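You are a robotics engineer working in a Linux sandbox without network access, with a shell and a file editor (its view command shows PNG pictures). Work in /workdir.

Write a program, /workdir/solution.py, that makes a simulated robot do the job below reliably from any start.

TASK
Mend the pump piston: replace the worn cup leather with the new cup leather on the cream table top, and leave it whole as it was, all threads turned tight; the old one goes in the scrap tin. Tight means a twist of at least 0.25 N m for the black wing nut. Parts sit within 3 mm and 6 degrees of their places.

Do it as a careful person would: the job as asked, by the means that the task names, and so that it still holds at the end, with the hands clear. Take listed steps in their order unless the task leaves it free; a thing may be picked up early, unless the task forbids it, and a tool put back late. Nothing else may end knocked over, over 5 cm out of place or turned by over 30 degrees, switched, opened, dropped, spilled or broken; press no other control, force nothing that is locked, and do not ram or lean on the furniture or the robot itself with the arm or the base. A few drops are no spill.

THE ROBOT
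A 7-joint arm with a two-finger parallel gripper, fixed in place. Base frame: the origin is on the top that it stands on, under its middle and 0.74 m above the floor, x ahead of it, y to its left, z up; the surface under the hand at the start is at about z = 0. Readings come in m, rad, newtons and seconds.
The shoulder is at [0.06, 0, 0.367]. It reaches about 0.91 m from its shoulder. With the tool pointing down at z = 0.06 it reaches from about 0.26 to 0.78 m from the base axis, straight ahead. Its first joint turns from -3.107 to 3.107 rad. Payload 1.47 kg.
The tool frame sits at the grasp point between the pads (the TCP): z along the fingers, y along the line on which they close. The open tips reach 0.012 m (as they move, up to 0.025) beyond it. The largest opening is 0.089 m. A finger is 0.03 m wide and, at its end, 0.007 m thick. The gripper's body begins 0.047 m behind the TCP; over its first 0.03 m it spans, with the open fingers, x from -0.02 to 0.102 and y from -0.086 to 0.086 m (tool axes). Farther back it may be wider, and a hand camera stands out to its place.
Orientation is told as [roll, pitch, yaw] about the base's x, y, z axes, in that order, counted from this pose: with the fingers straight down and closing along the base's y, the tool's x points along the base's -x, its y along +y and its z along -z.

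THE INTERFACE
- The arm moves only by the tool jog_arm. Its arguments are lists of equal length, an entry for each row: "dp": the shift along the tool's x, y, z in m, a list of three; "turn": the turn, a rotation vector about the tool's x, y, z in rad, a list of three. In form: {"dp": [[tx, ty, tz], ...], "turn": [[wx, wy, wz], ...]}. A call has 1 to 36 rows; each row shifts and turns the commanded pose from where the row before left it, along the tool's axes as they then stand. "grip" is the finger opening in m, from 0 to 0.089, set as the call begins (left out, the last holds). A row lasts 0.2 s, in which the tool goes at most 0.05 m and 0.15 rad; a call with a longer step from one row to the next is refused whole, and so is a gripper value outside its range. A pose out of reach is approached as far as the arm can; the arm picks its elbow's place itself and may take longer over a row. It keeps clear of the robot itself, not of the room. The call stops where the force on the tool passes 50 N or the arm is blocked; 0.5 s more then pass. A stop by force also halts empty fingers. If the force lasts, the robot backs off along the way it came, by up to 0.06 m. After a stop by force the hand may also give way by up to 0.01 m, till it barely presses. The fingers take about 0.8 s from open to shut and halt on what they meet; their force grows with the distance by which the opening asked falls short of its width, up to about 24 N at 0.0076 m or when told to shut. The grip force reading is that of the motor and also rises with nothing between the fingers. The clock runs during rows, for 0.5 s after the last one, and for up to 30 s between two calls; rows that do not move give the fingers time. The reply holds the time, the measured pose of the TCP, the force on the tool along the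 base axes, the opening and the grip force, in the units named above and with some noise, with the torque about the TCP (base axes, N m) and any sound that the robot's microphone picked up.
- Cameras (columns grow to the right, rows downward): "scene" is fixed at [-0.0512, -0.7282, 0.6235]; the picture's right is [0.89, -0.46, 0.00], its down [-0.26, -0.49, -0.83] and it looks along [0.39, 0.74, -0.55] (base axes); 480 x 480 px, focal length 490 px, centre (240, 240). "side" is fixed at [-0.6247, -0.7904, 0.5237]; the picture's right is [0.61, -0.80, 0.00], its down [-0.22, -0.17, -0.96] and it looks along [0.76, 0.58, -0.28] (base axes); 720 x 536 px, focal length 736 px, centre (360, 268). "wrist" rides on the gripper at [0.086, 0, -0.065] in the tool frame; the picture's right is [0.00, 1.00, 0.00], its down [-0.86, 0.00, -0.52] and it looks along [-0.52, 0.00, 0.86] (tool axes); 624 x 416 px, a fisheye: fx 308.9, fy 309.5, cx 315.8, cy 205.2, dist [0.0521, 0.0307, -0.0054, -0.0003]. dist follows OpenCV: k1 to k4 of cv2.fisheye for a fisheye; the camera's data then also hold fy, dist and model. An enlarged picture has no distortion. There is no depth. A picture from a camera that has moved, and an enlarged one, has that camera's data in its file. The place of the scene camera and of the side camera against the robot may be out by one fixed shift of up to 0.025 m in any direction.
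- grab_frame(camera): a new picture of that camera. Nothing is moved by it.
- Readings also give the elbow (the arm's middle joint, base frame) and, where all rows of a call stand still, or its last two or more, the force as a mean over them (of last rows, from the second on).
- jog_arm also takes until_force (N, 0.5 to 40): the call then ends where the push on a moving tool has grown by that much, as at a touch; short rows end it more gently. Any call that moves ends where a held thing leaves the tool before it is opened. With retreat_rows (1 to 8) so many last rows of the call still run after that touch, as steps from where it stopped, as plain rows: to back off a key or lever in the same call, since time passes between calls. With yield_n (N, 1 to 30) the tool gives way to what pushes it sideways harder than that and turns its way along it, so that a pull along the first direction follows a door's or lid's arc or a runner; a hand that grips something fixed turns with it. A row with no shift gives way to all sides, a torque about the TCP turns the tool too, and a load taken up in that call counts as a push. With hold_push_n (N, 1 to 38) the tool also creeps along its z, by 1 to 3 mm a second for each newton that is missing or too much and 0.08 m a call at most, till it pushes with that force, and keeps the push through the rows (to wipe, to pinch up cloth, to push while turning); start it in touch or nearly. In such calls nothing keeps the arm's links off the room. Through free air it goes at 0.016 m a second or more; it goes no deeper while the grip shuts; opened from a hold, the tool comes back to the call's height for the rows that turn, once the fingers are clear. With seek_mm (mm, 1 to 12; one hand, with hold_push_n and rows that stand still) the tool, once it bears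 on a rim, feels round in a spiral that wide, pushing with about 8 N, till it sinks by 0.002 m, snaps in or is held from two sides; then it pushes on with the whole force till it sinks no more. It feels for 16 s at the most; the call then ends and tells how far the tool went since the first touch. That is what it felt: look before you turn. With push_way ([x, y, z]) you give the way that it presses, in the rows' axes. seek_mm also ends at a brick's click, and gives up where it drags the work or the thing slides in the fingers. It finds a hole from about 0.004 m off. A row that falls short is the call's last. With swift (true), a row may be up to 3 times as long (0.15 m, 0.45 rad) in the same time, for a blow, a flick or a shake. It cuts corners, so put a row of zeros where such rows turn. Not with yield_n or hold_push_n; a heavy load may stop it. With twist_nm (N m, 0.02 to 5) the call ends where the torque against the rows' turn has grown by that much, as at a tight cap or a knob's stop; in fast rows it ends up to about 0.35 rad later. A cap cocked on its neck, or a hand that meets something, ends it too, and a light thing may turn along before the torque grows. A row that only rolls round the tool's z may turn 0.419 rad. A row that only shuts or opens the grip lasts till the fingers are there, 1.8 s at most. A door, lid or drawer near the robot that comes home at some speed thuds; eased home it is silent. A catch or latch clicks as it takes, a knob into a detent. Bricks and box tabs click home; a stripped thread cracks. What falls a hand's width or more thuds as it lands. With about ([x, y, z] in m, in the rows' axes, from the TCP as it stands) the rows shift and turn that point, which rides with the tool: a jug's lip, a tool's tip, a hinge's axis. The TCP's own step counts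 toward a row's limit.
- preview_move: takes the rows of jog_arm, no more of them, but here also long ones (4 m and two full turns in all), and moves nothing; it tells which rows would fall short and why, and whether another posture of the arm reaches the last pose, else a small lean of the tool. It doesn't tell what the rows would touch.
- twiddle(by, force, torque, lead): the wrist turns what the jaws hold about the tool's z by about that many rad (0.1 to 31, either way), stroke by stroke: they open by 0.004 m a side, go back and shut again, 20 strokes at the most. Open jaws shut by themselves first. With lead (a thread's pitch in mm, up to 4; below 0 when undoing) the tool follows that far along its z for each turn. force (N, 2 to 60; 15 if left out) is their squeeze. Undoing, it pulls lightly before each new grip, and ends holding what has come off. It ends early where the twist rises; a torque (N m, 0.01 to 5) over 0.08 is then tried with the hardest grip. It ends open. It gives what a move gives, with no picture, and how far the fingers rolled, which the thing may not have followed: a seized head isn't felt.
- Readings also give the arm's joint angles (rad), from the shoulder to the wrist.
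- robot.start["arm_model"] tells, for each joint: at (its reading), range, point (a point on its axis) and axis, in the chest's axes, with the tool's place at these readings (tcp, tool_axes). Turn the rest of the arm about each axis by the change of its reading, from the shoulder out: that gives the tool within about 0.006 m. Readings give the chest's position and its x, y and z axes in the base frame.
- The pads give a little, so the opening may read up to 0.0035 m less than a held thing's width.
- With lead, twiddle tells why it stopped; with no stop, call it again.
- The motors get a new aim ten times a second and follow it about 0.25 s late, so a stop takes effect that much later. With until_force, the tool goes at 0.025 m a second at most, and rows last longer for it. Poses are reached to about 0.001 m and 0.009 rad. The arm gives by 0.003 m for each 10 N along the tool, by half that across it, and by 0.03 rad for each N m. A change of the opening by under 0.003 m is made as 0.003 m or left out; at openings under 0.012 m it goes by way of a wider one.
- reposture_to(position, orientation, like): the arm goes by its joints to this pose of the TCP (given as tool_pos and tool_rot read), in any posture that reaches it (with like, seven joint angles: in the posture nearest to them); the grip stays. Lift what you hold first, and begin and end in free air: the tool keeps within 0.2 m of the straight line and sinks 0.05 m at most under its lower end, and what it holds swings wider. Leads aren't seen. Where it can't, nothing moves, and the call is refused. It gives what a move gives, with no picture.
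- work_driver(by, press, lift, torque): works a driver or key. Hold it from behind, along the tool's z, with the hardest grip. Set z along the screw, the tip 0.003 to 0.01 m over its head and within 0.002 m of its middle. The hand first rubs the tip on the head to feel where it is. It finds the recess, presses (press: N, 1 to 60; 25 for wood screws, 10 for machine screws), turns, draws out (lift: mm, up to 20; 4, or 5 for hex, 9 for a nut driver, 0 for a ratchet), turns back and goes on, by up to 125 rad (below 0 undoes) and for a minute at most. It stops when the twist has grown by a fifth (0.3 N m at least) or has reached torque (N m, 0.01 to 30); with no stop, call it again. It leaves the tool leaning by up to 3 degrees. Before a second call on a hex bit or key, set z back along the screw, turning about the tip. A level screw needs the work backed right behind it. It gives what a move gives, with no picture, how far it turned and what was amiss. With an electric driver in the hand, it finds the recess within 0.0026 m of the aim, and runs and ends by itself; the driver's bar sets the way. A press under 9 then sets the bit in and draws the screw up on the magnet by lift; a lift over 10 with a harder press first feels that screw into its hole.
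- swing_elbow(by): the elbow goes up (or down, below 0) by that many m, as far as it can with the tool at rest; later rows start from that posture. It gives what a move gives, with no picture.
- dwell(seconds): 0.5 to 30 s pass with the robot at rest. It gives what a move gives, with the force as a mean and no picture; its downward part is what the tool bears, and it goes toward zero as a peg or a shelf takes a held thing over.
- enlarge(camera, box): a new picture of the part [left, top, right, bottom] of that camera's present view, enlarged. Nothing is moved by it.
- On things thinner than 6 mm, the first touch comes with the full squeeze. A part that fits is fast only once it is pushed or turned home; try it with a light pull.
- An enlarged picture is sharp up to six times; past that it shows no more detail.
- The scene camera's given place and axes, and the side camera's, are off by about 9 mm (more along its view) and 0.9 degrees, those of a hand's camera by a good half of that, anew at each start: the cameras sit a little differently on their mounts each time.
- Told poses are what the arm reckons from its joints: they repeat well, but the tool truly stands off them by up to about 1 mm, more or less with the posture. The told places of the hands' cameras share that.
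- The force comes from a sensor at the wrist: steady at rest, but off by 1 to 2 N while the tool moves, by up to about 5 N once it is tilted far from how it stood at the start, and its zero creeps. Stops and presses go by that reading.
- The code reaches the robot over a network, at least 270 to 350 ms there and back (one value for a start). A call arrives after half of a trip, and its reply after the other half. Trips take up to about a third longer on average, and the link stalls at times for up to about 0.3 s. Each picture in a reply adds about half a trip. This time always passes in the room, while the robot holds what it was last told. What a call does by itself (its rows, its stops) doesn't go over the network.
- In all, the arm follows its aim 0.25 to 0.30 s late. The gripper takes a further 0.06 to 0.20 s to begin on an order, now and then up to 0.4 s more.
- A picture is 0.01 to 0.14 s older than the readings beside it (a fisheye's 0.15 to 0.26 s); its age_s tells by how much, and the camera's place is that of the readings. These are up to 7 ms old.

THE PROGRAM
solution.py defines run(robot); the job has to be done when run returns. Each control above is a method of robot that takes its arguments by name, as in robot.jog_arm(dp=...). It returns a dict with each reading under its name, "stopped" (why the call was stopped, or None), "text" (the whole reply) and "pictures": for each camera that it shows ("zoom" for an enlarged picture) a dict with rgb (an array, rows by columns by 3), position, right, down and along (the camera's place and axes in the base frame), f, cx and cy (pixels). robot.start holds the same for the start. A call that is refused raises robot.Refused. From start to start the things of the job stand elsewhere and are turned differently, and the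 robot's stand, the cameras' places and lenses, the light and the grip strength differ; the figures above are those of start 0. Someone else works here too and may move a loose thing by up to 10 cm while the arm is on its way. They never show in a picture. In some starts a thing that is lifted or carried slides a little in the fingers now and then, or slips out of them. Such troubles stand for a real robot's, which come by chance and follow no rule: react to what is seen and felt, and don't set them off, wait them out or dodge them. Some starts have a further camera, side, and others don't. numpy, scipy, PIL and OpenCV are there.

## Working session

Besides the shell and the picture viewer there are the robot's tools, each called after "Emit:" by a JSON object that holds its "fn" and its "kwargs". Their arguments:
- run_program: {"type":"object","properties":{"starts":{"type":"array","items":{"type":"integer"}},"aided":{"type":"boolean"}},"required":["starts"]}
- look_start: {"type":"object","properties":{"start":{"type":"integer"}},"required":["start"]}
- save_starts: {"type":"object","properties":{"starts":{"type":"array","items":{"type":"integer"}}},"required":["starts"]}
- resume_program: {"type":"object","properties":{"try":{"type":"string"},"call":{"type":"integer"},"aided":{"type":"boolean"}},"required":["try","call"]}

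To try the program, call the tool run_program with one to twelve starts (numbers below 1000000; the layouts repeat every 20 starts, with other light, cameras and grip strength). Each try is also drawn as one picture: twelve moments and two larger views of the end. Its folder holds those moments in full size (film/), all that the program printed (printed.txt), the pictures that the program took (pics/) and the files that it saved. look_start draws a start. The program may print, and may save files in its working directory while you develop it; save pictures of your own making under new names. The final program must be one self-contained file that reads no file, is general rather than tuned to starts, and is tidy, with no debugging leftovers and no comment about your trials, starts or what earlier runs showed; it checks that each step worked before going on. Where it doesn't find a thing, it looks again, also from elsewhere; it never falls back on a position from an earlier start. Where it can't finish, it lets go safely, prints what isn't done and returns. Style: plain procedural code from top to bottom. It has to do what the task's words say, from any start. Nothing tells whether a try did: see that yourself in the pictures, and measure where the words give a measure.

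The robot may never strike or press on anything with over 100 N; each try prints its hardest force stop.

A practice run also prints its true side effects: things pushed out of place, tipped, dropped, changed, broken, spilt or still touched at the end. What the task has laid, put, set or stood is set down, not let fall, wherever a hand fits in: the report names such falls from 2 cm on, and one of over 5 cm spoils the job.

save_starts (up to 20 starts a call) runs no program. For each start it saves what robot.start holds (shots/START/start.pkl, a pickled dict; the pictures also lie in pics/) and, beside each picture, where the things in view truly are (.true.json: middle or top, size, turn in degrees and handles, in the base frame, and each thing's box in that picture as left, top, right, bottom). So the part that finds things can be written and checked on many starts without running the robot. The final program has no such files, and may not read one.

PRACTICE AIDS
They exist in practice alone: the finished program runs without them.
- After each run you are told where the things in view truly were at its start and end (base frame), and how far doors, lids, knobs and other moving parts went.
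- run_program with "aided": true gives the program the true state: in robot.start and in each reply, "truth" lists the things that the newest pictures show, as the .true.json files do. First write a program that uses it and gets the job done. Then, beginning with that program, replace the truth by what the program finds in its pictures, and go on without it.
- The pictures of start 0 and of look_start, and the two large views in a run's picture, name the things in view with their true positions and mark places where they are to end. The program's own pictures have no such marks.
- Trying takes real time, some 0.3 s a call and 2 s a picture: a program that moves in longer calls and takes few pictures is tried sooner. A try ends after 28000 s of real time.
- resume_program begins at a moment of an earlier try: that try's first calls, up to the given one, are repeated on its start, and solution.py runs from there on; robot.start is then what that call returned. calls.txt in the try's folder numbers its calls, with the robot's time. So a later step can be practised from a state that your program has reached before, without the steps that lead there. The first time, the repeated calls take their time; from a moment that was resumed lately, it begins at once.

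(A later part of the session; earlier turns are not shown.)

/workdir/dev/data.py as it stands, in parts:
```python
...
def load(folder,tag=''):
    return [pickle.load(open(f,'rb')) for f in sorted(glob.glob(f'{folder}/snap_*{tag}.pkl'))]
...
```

```bash
cd /workdir && python3 - <<'E'
import json,os,numpy as np
d='runs/054_start439'
L=[l.split() for l in open(d+'/calls.txt')]
t0=0; line=[]
for n,t,_,name in L:
    n=int(n); t=float(t)
    if name in('enlarge','grab_frame'):
        f=[p for p in (f'{d}/pics/{n+1:03d}_zoom.json',f'{d}/pics/{n+1:03d}_wrist.json') if os.path.exists(p)]
        j=json.load(open(f[0])) if f else {}
        if n>130: print(' '.join(line),'| pic',n,t,np.round(j.get('position',[0]),3))
        line=[]
    else: line.append(('' if name=='jog_arm' else name[:5]+':')+f'{t-t0:.1f}')
    t0=t
E
python3 - <<'E'
import cv2,numpy as np,glob
fs=[f for f in sorted(glob.glob('/workdir/runs/054_start439/pics/*.png')) if int(f.split('/')[-1][:3])>130]
ims=[]
for f in fs:
    im=cv2.resize(cv2.imread(f),(220,220),interpolation=cv2.INTER_AREA); cv2.putText(im,f.split('/')[-1][:3],(3,18),0,0.6,(0,255,255),2); ims.append(im)
while len(ims)%6: ims.append(ims[0]*0)
cv2.imwrite('/tmp/m.png',np.vstack([np.hstack(ims[i:i+6]) for i in range(0,len(ims),6)]))
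E
```

```text
1.5 1.4 2.7 1.5 1.7 3.4 1.8 3.5 1.7 1.9 1.4 | pic 141 299.5 [0]
5.3 | pic 143 305.2 [ 0.227 -0.308  0.245]
3.3 | pic 145 308.9 [0]
1.5 1.5 2.6 1.3 1.3 2.3 1.7 3.5 1.6 3.2 1.7 1.8 1.4 | pic 159 334.7 [0]
3.1 | pic 161 338.2 [0]
1.5 1.5 2.6 1.2 1.3 2.3 1.7 3.4 1.7 3.2 1.7 2.0 1.3 | pic 175 364.0 [0]
5.3 | pic 177 369.7 [0]
5.2 | pic 179 375.2 [0]
1.5 1.5 2.5 1.4 2.2 1.7 5.0 | pic 187 391.3 [0]
2.0 1.7 3.5 1.6 1.9 1.7 | pic 194 404.0 [ 0.228 -0.309  0.243]
1.9 | pic 196 406.2 [0]
5.9 | pic 198 412.5 [0]
1.6 1.7 2.8 2.3 2.4 3.2 | pic 205 426.8 [0]
1.6 4.5 1.7 1.7 1.3 | pic 211 438.0 [0]
3.1 | pic 213 441.5 [0]
1.6 1.6 2.5 1.3 2.2 1.9 2.9 | pic 221 455.9 [0]
1.5 1.4 1.3 2.3 1.3 7.7 1.2 1.7 1.7 1.3 | pic 232 477.6 [0.374 0.091 0.215]
3.3 | pic 234 481.3 [0]
1.5 1.7 2.5 1.3 1.4 1.9 2.0 2.9 | pic 243 496.8 [0]
1.6 1.4 2.2 1.3 6.5 1.3 1.7 1.6 1.4 | pic 253 516.1 [0]
3.1 | pic 255 519.6 [0]
1.5 1.7 2.4 2.3 1.8 2.9 | pic 262 532.6 [0]
1.5 2.4 1.2 4.6 1.3 1.6 1.6 1.2 | pic 271 548.4 [ 0.227 -0.31   0.245]
3.1 | pic 273 551.9 [ 0.098 -0.516  0.246]
2.7 1.7 2.5 1.7 1.9 5.7 | pic 280 568.5 [0]
1.5 1.6 6.1 1.8 1.6 1.1 2.3 1.3 3.2 1.3 1.3 1.3 3.7 3.6 1.4 1.4 1.3 3.6 3.5 1.3 1.3 3.5 3.5 1.3 1.3 1.3 3.5 3.7 1.3 1.4 1.2 3.5 3.9 1.3 1.3 1.3 3.8 3.4 1.3 3.7 3.5 1.3 1.3 1.4 5.3 3.6 1.3 5.7 3.6 1.2 6.1 4.9 1.3 5.3 3.5 1.3 1.3 1.3 2.8 1.1 1.1 1.1 1.2 1.1 1.1 1.1 1.2 1.7 1.5 1.3 | pic 351 729.4 [0]
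```

View /tmp/m.png

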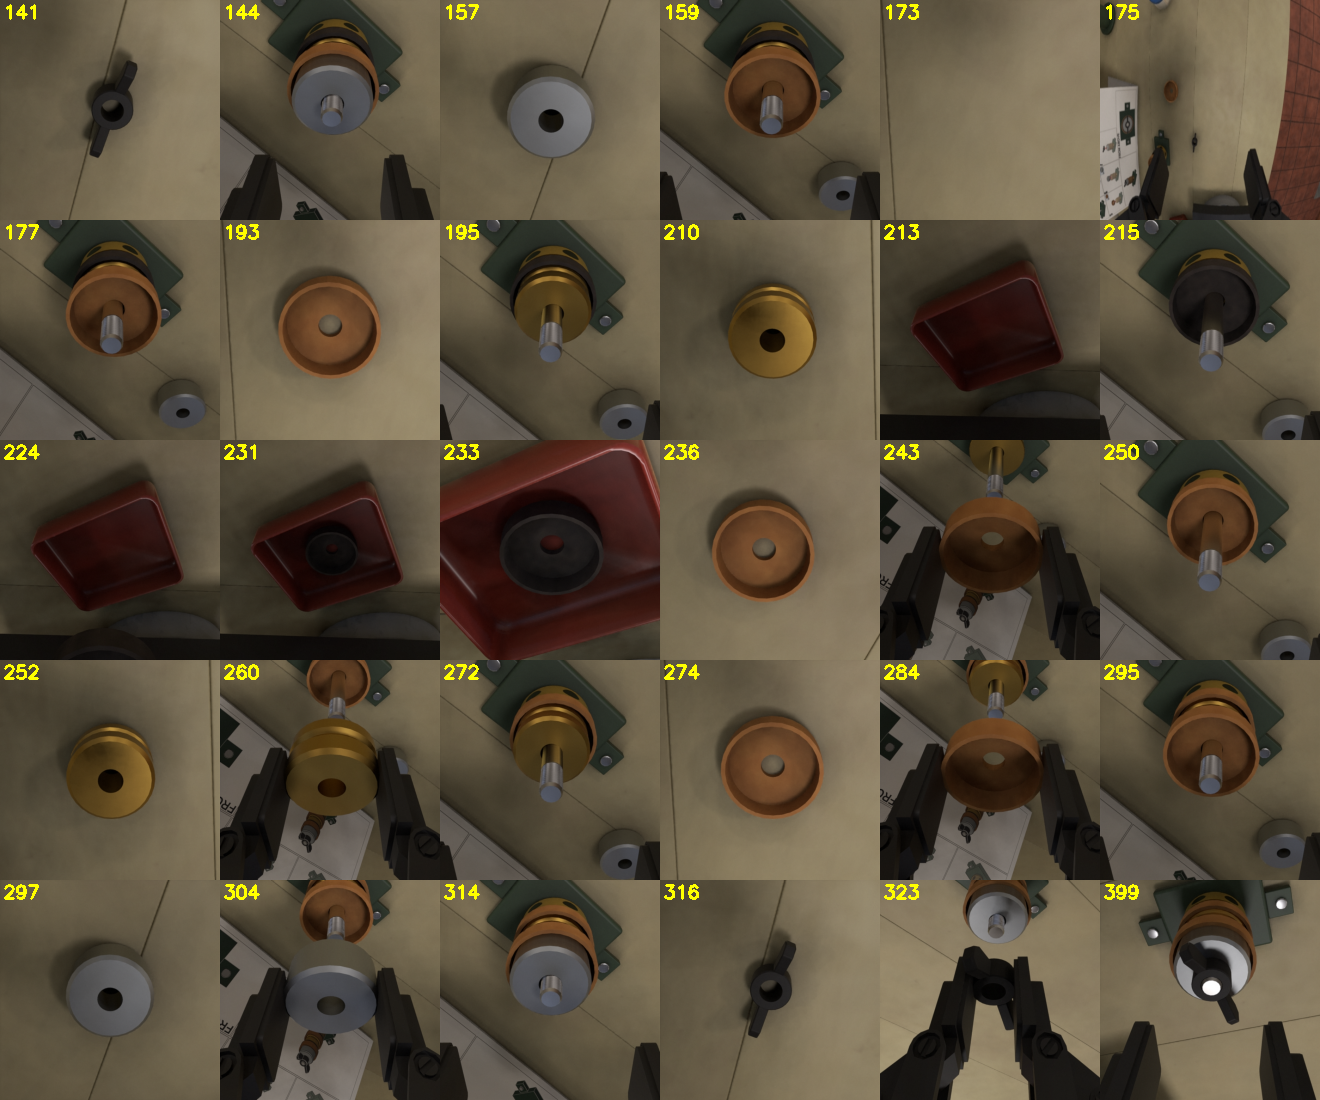

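```bash
cd /workdir && python3 - <<'E'
import cv2,numpy as np,glob
rows=[];cnt={}
for d in sorted(glob.glob('runs/05[34]_*')):
    fs=[f for f in sorted(glob.glob(d+'/pics/*.png')) if not f.split('/')[-1].startswith('000')]
    cnt[d[-3:]]=len(fs)
    if len(fs)>40 and d[-3:]!='439':
        ims=[]
        for f in fs[12:]:
            im=cv2.resize(cv2.imread(f),(76,76),interpolation=cv2.INTER_AREA).astype(float)
            ims.append(np.clip(im*190/np.percentile(im,95),0,255).astype(np.uint8))
        cv2.putText(ims[0],d[-3:],(2,14),0,0.55,(0,0,255),2)
        while len(ims)%19: ims.append(ims[0]*0)
        rows.append(np.vstack([np.hstack(ims[i:i+19]) for i in range(0,len(ims),19)]+[np.full((4,76*19,3),255,np.uint8)]))
print(cnt,len(rows))
h=(len(rows)+1)//2
cv2.imwrite('/tmp/m.png',np.vstack(rows[:h])); cv2.imwrite('/tmp/m2.png',np.vstack(rows[h:]))
E
cmp solution.py dev/main.py && cmp solution.py runs/054_start439/solution.py && echo "solution.py is the file that ran"
```

```text
{'420': 40, '421': 45, '422': 40, '423': 46, '424': 40, '425': 40, '426': 46, '427': 40, '428': 43, '429': 40, '430': 40, '431': 43, '432': 40, '433': 47, '434': 42, '435': 45, '436': 44, '437': 44, '438': 40, '439': 43, '446': 40, '454': 42, '457': 48, '462': 40} 12
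solution.py is the file that ran
```

View /tmp/m.png

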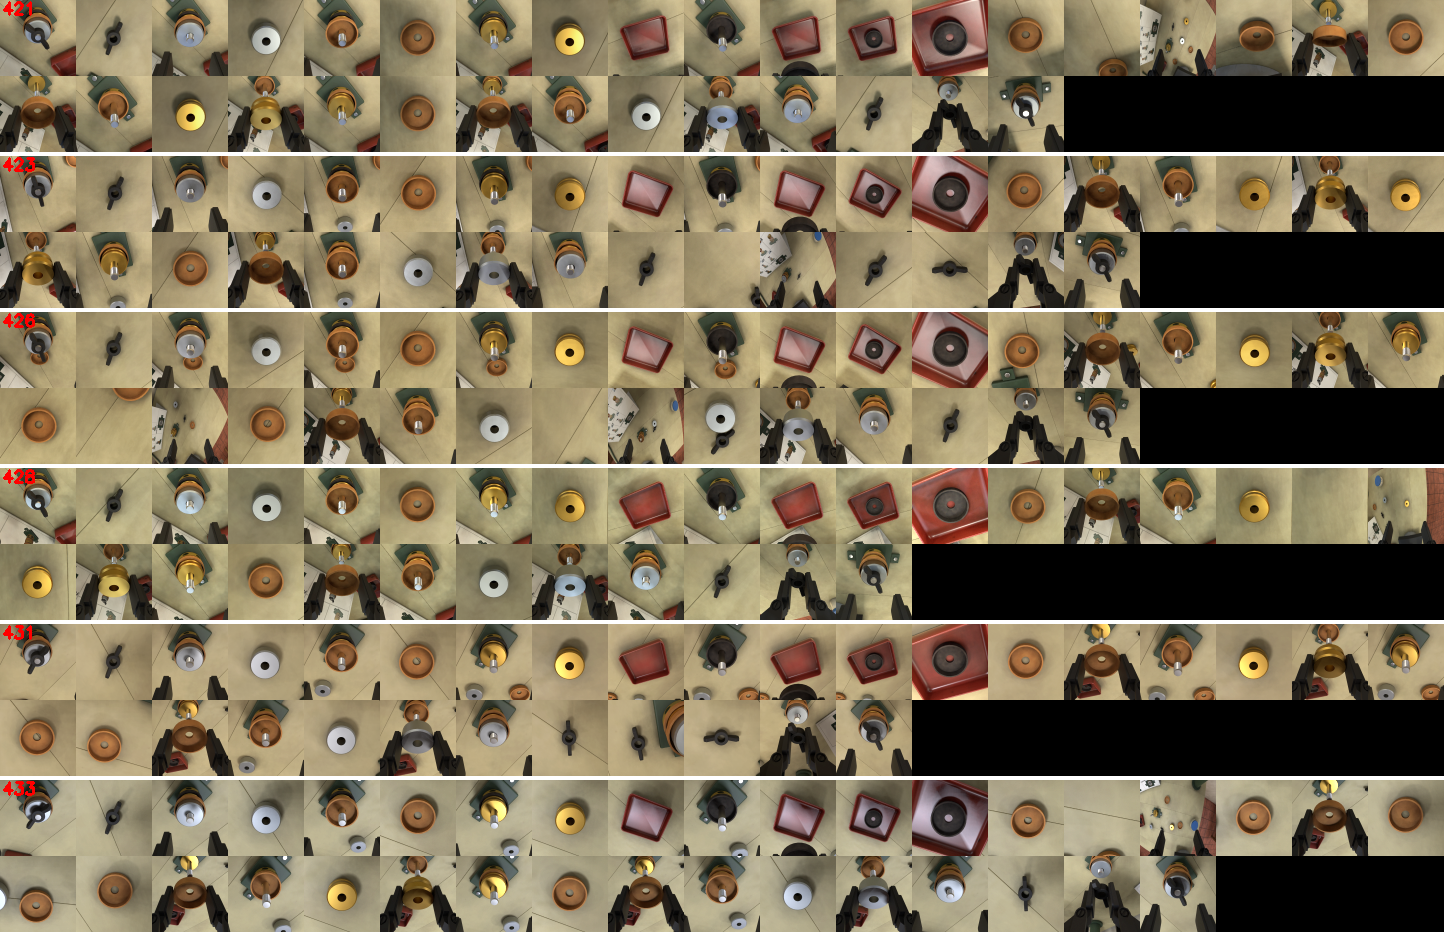

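View /tmp/m2.png

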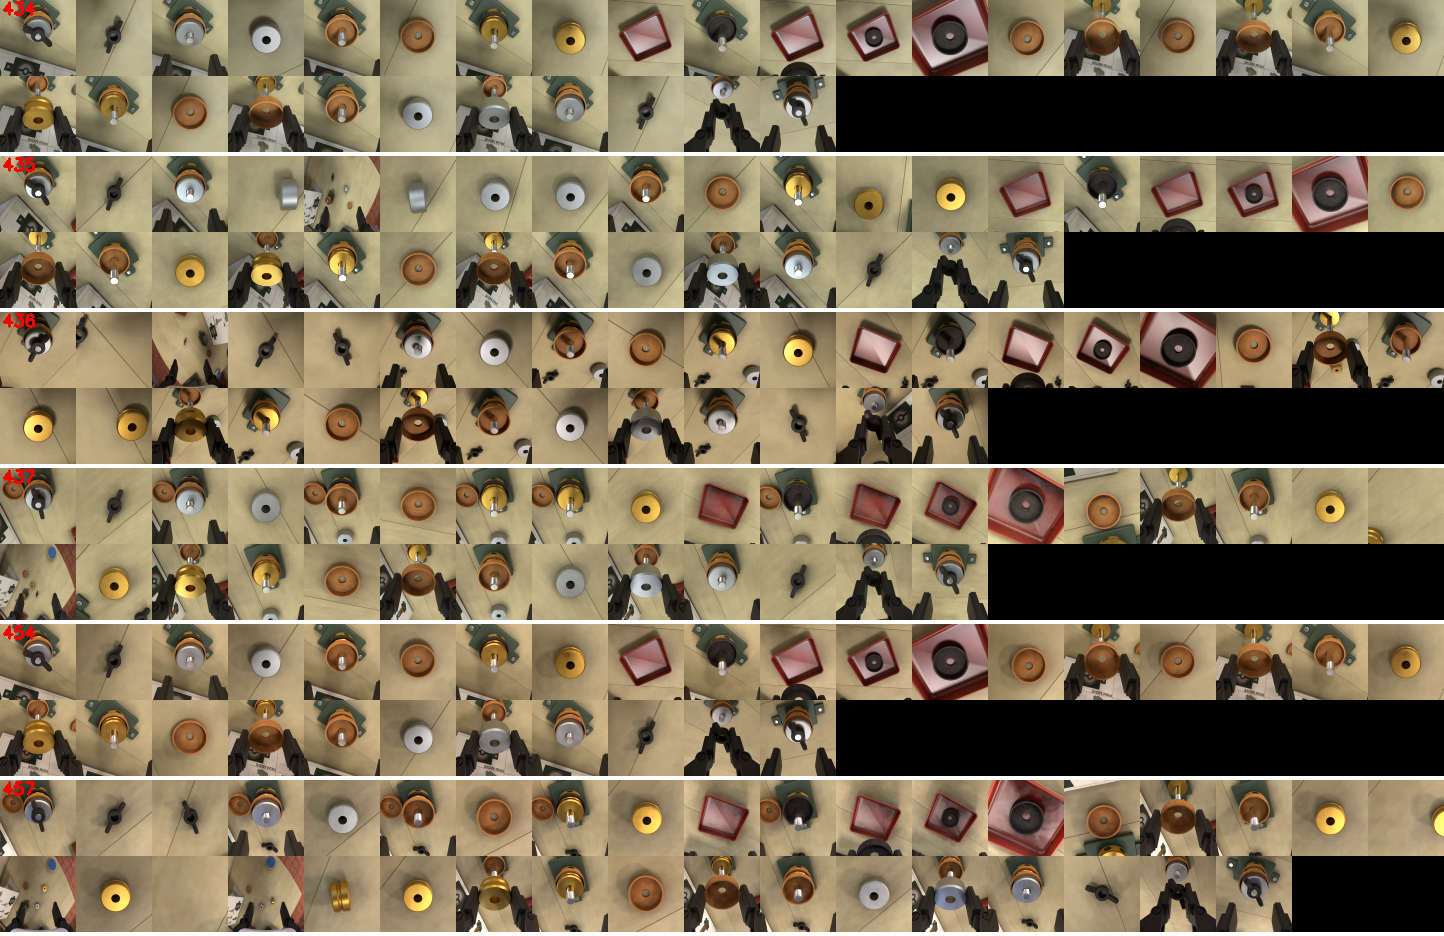

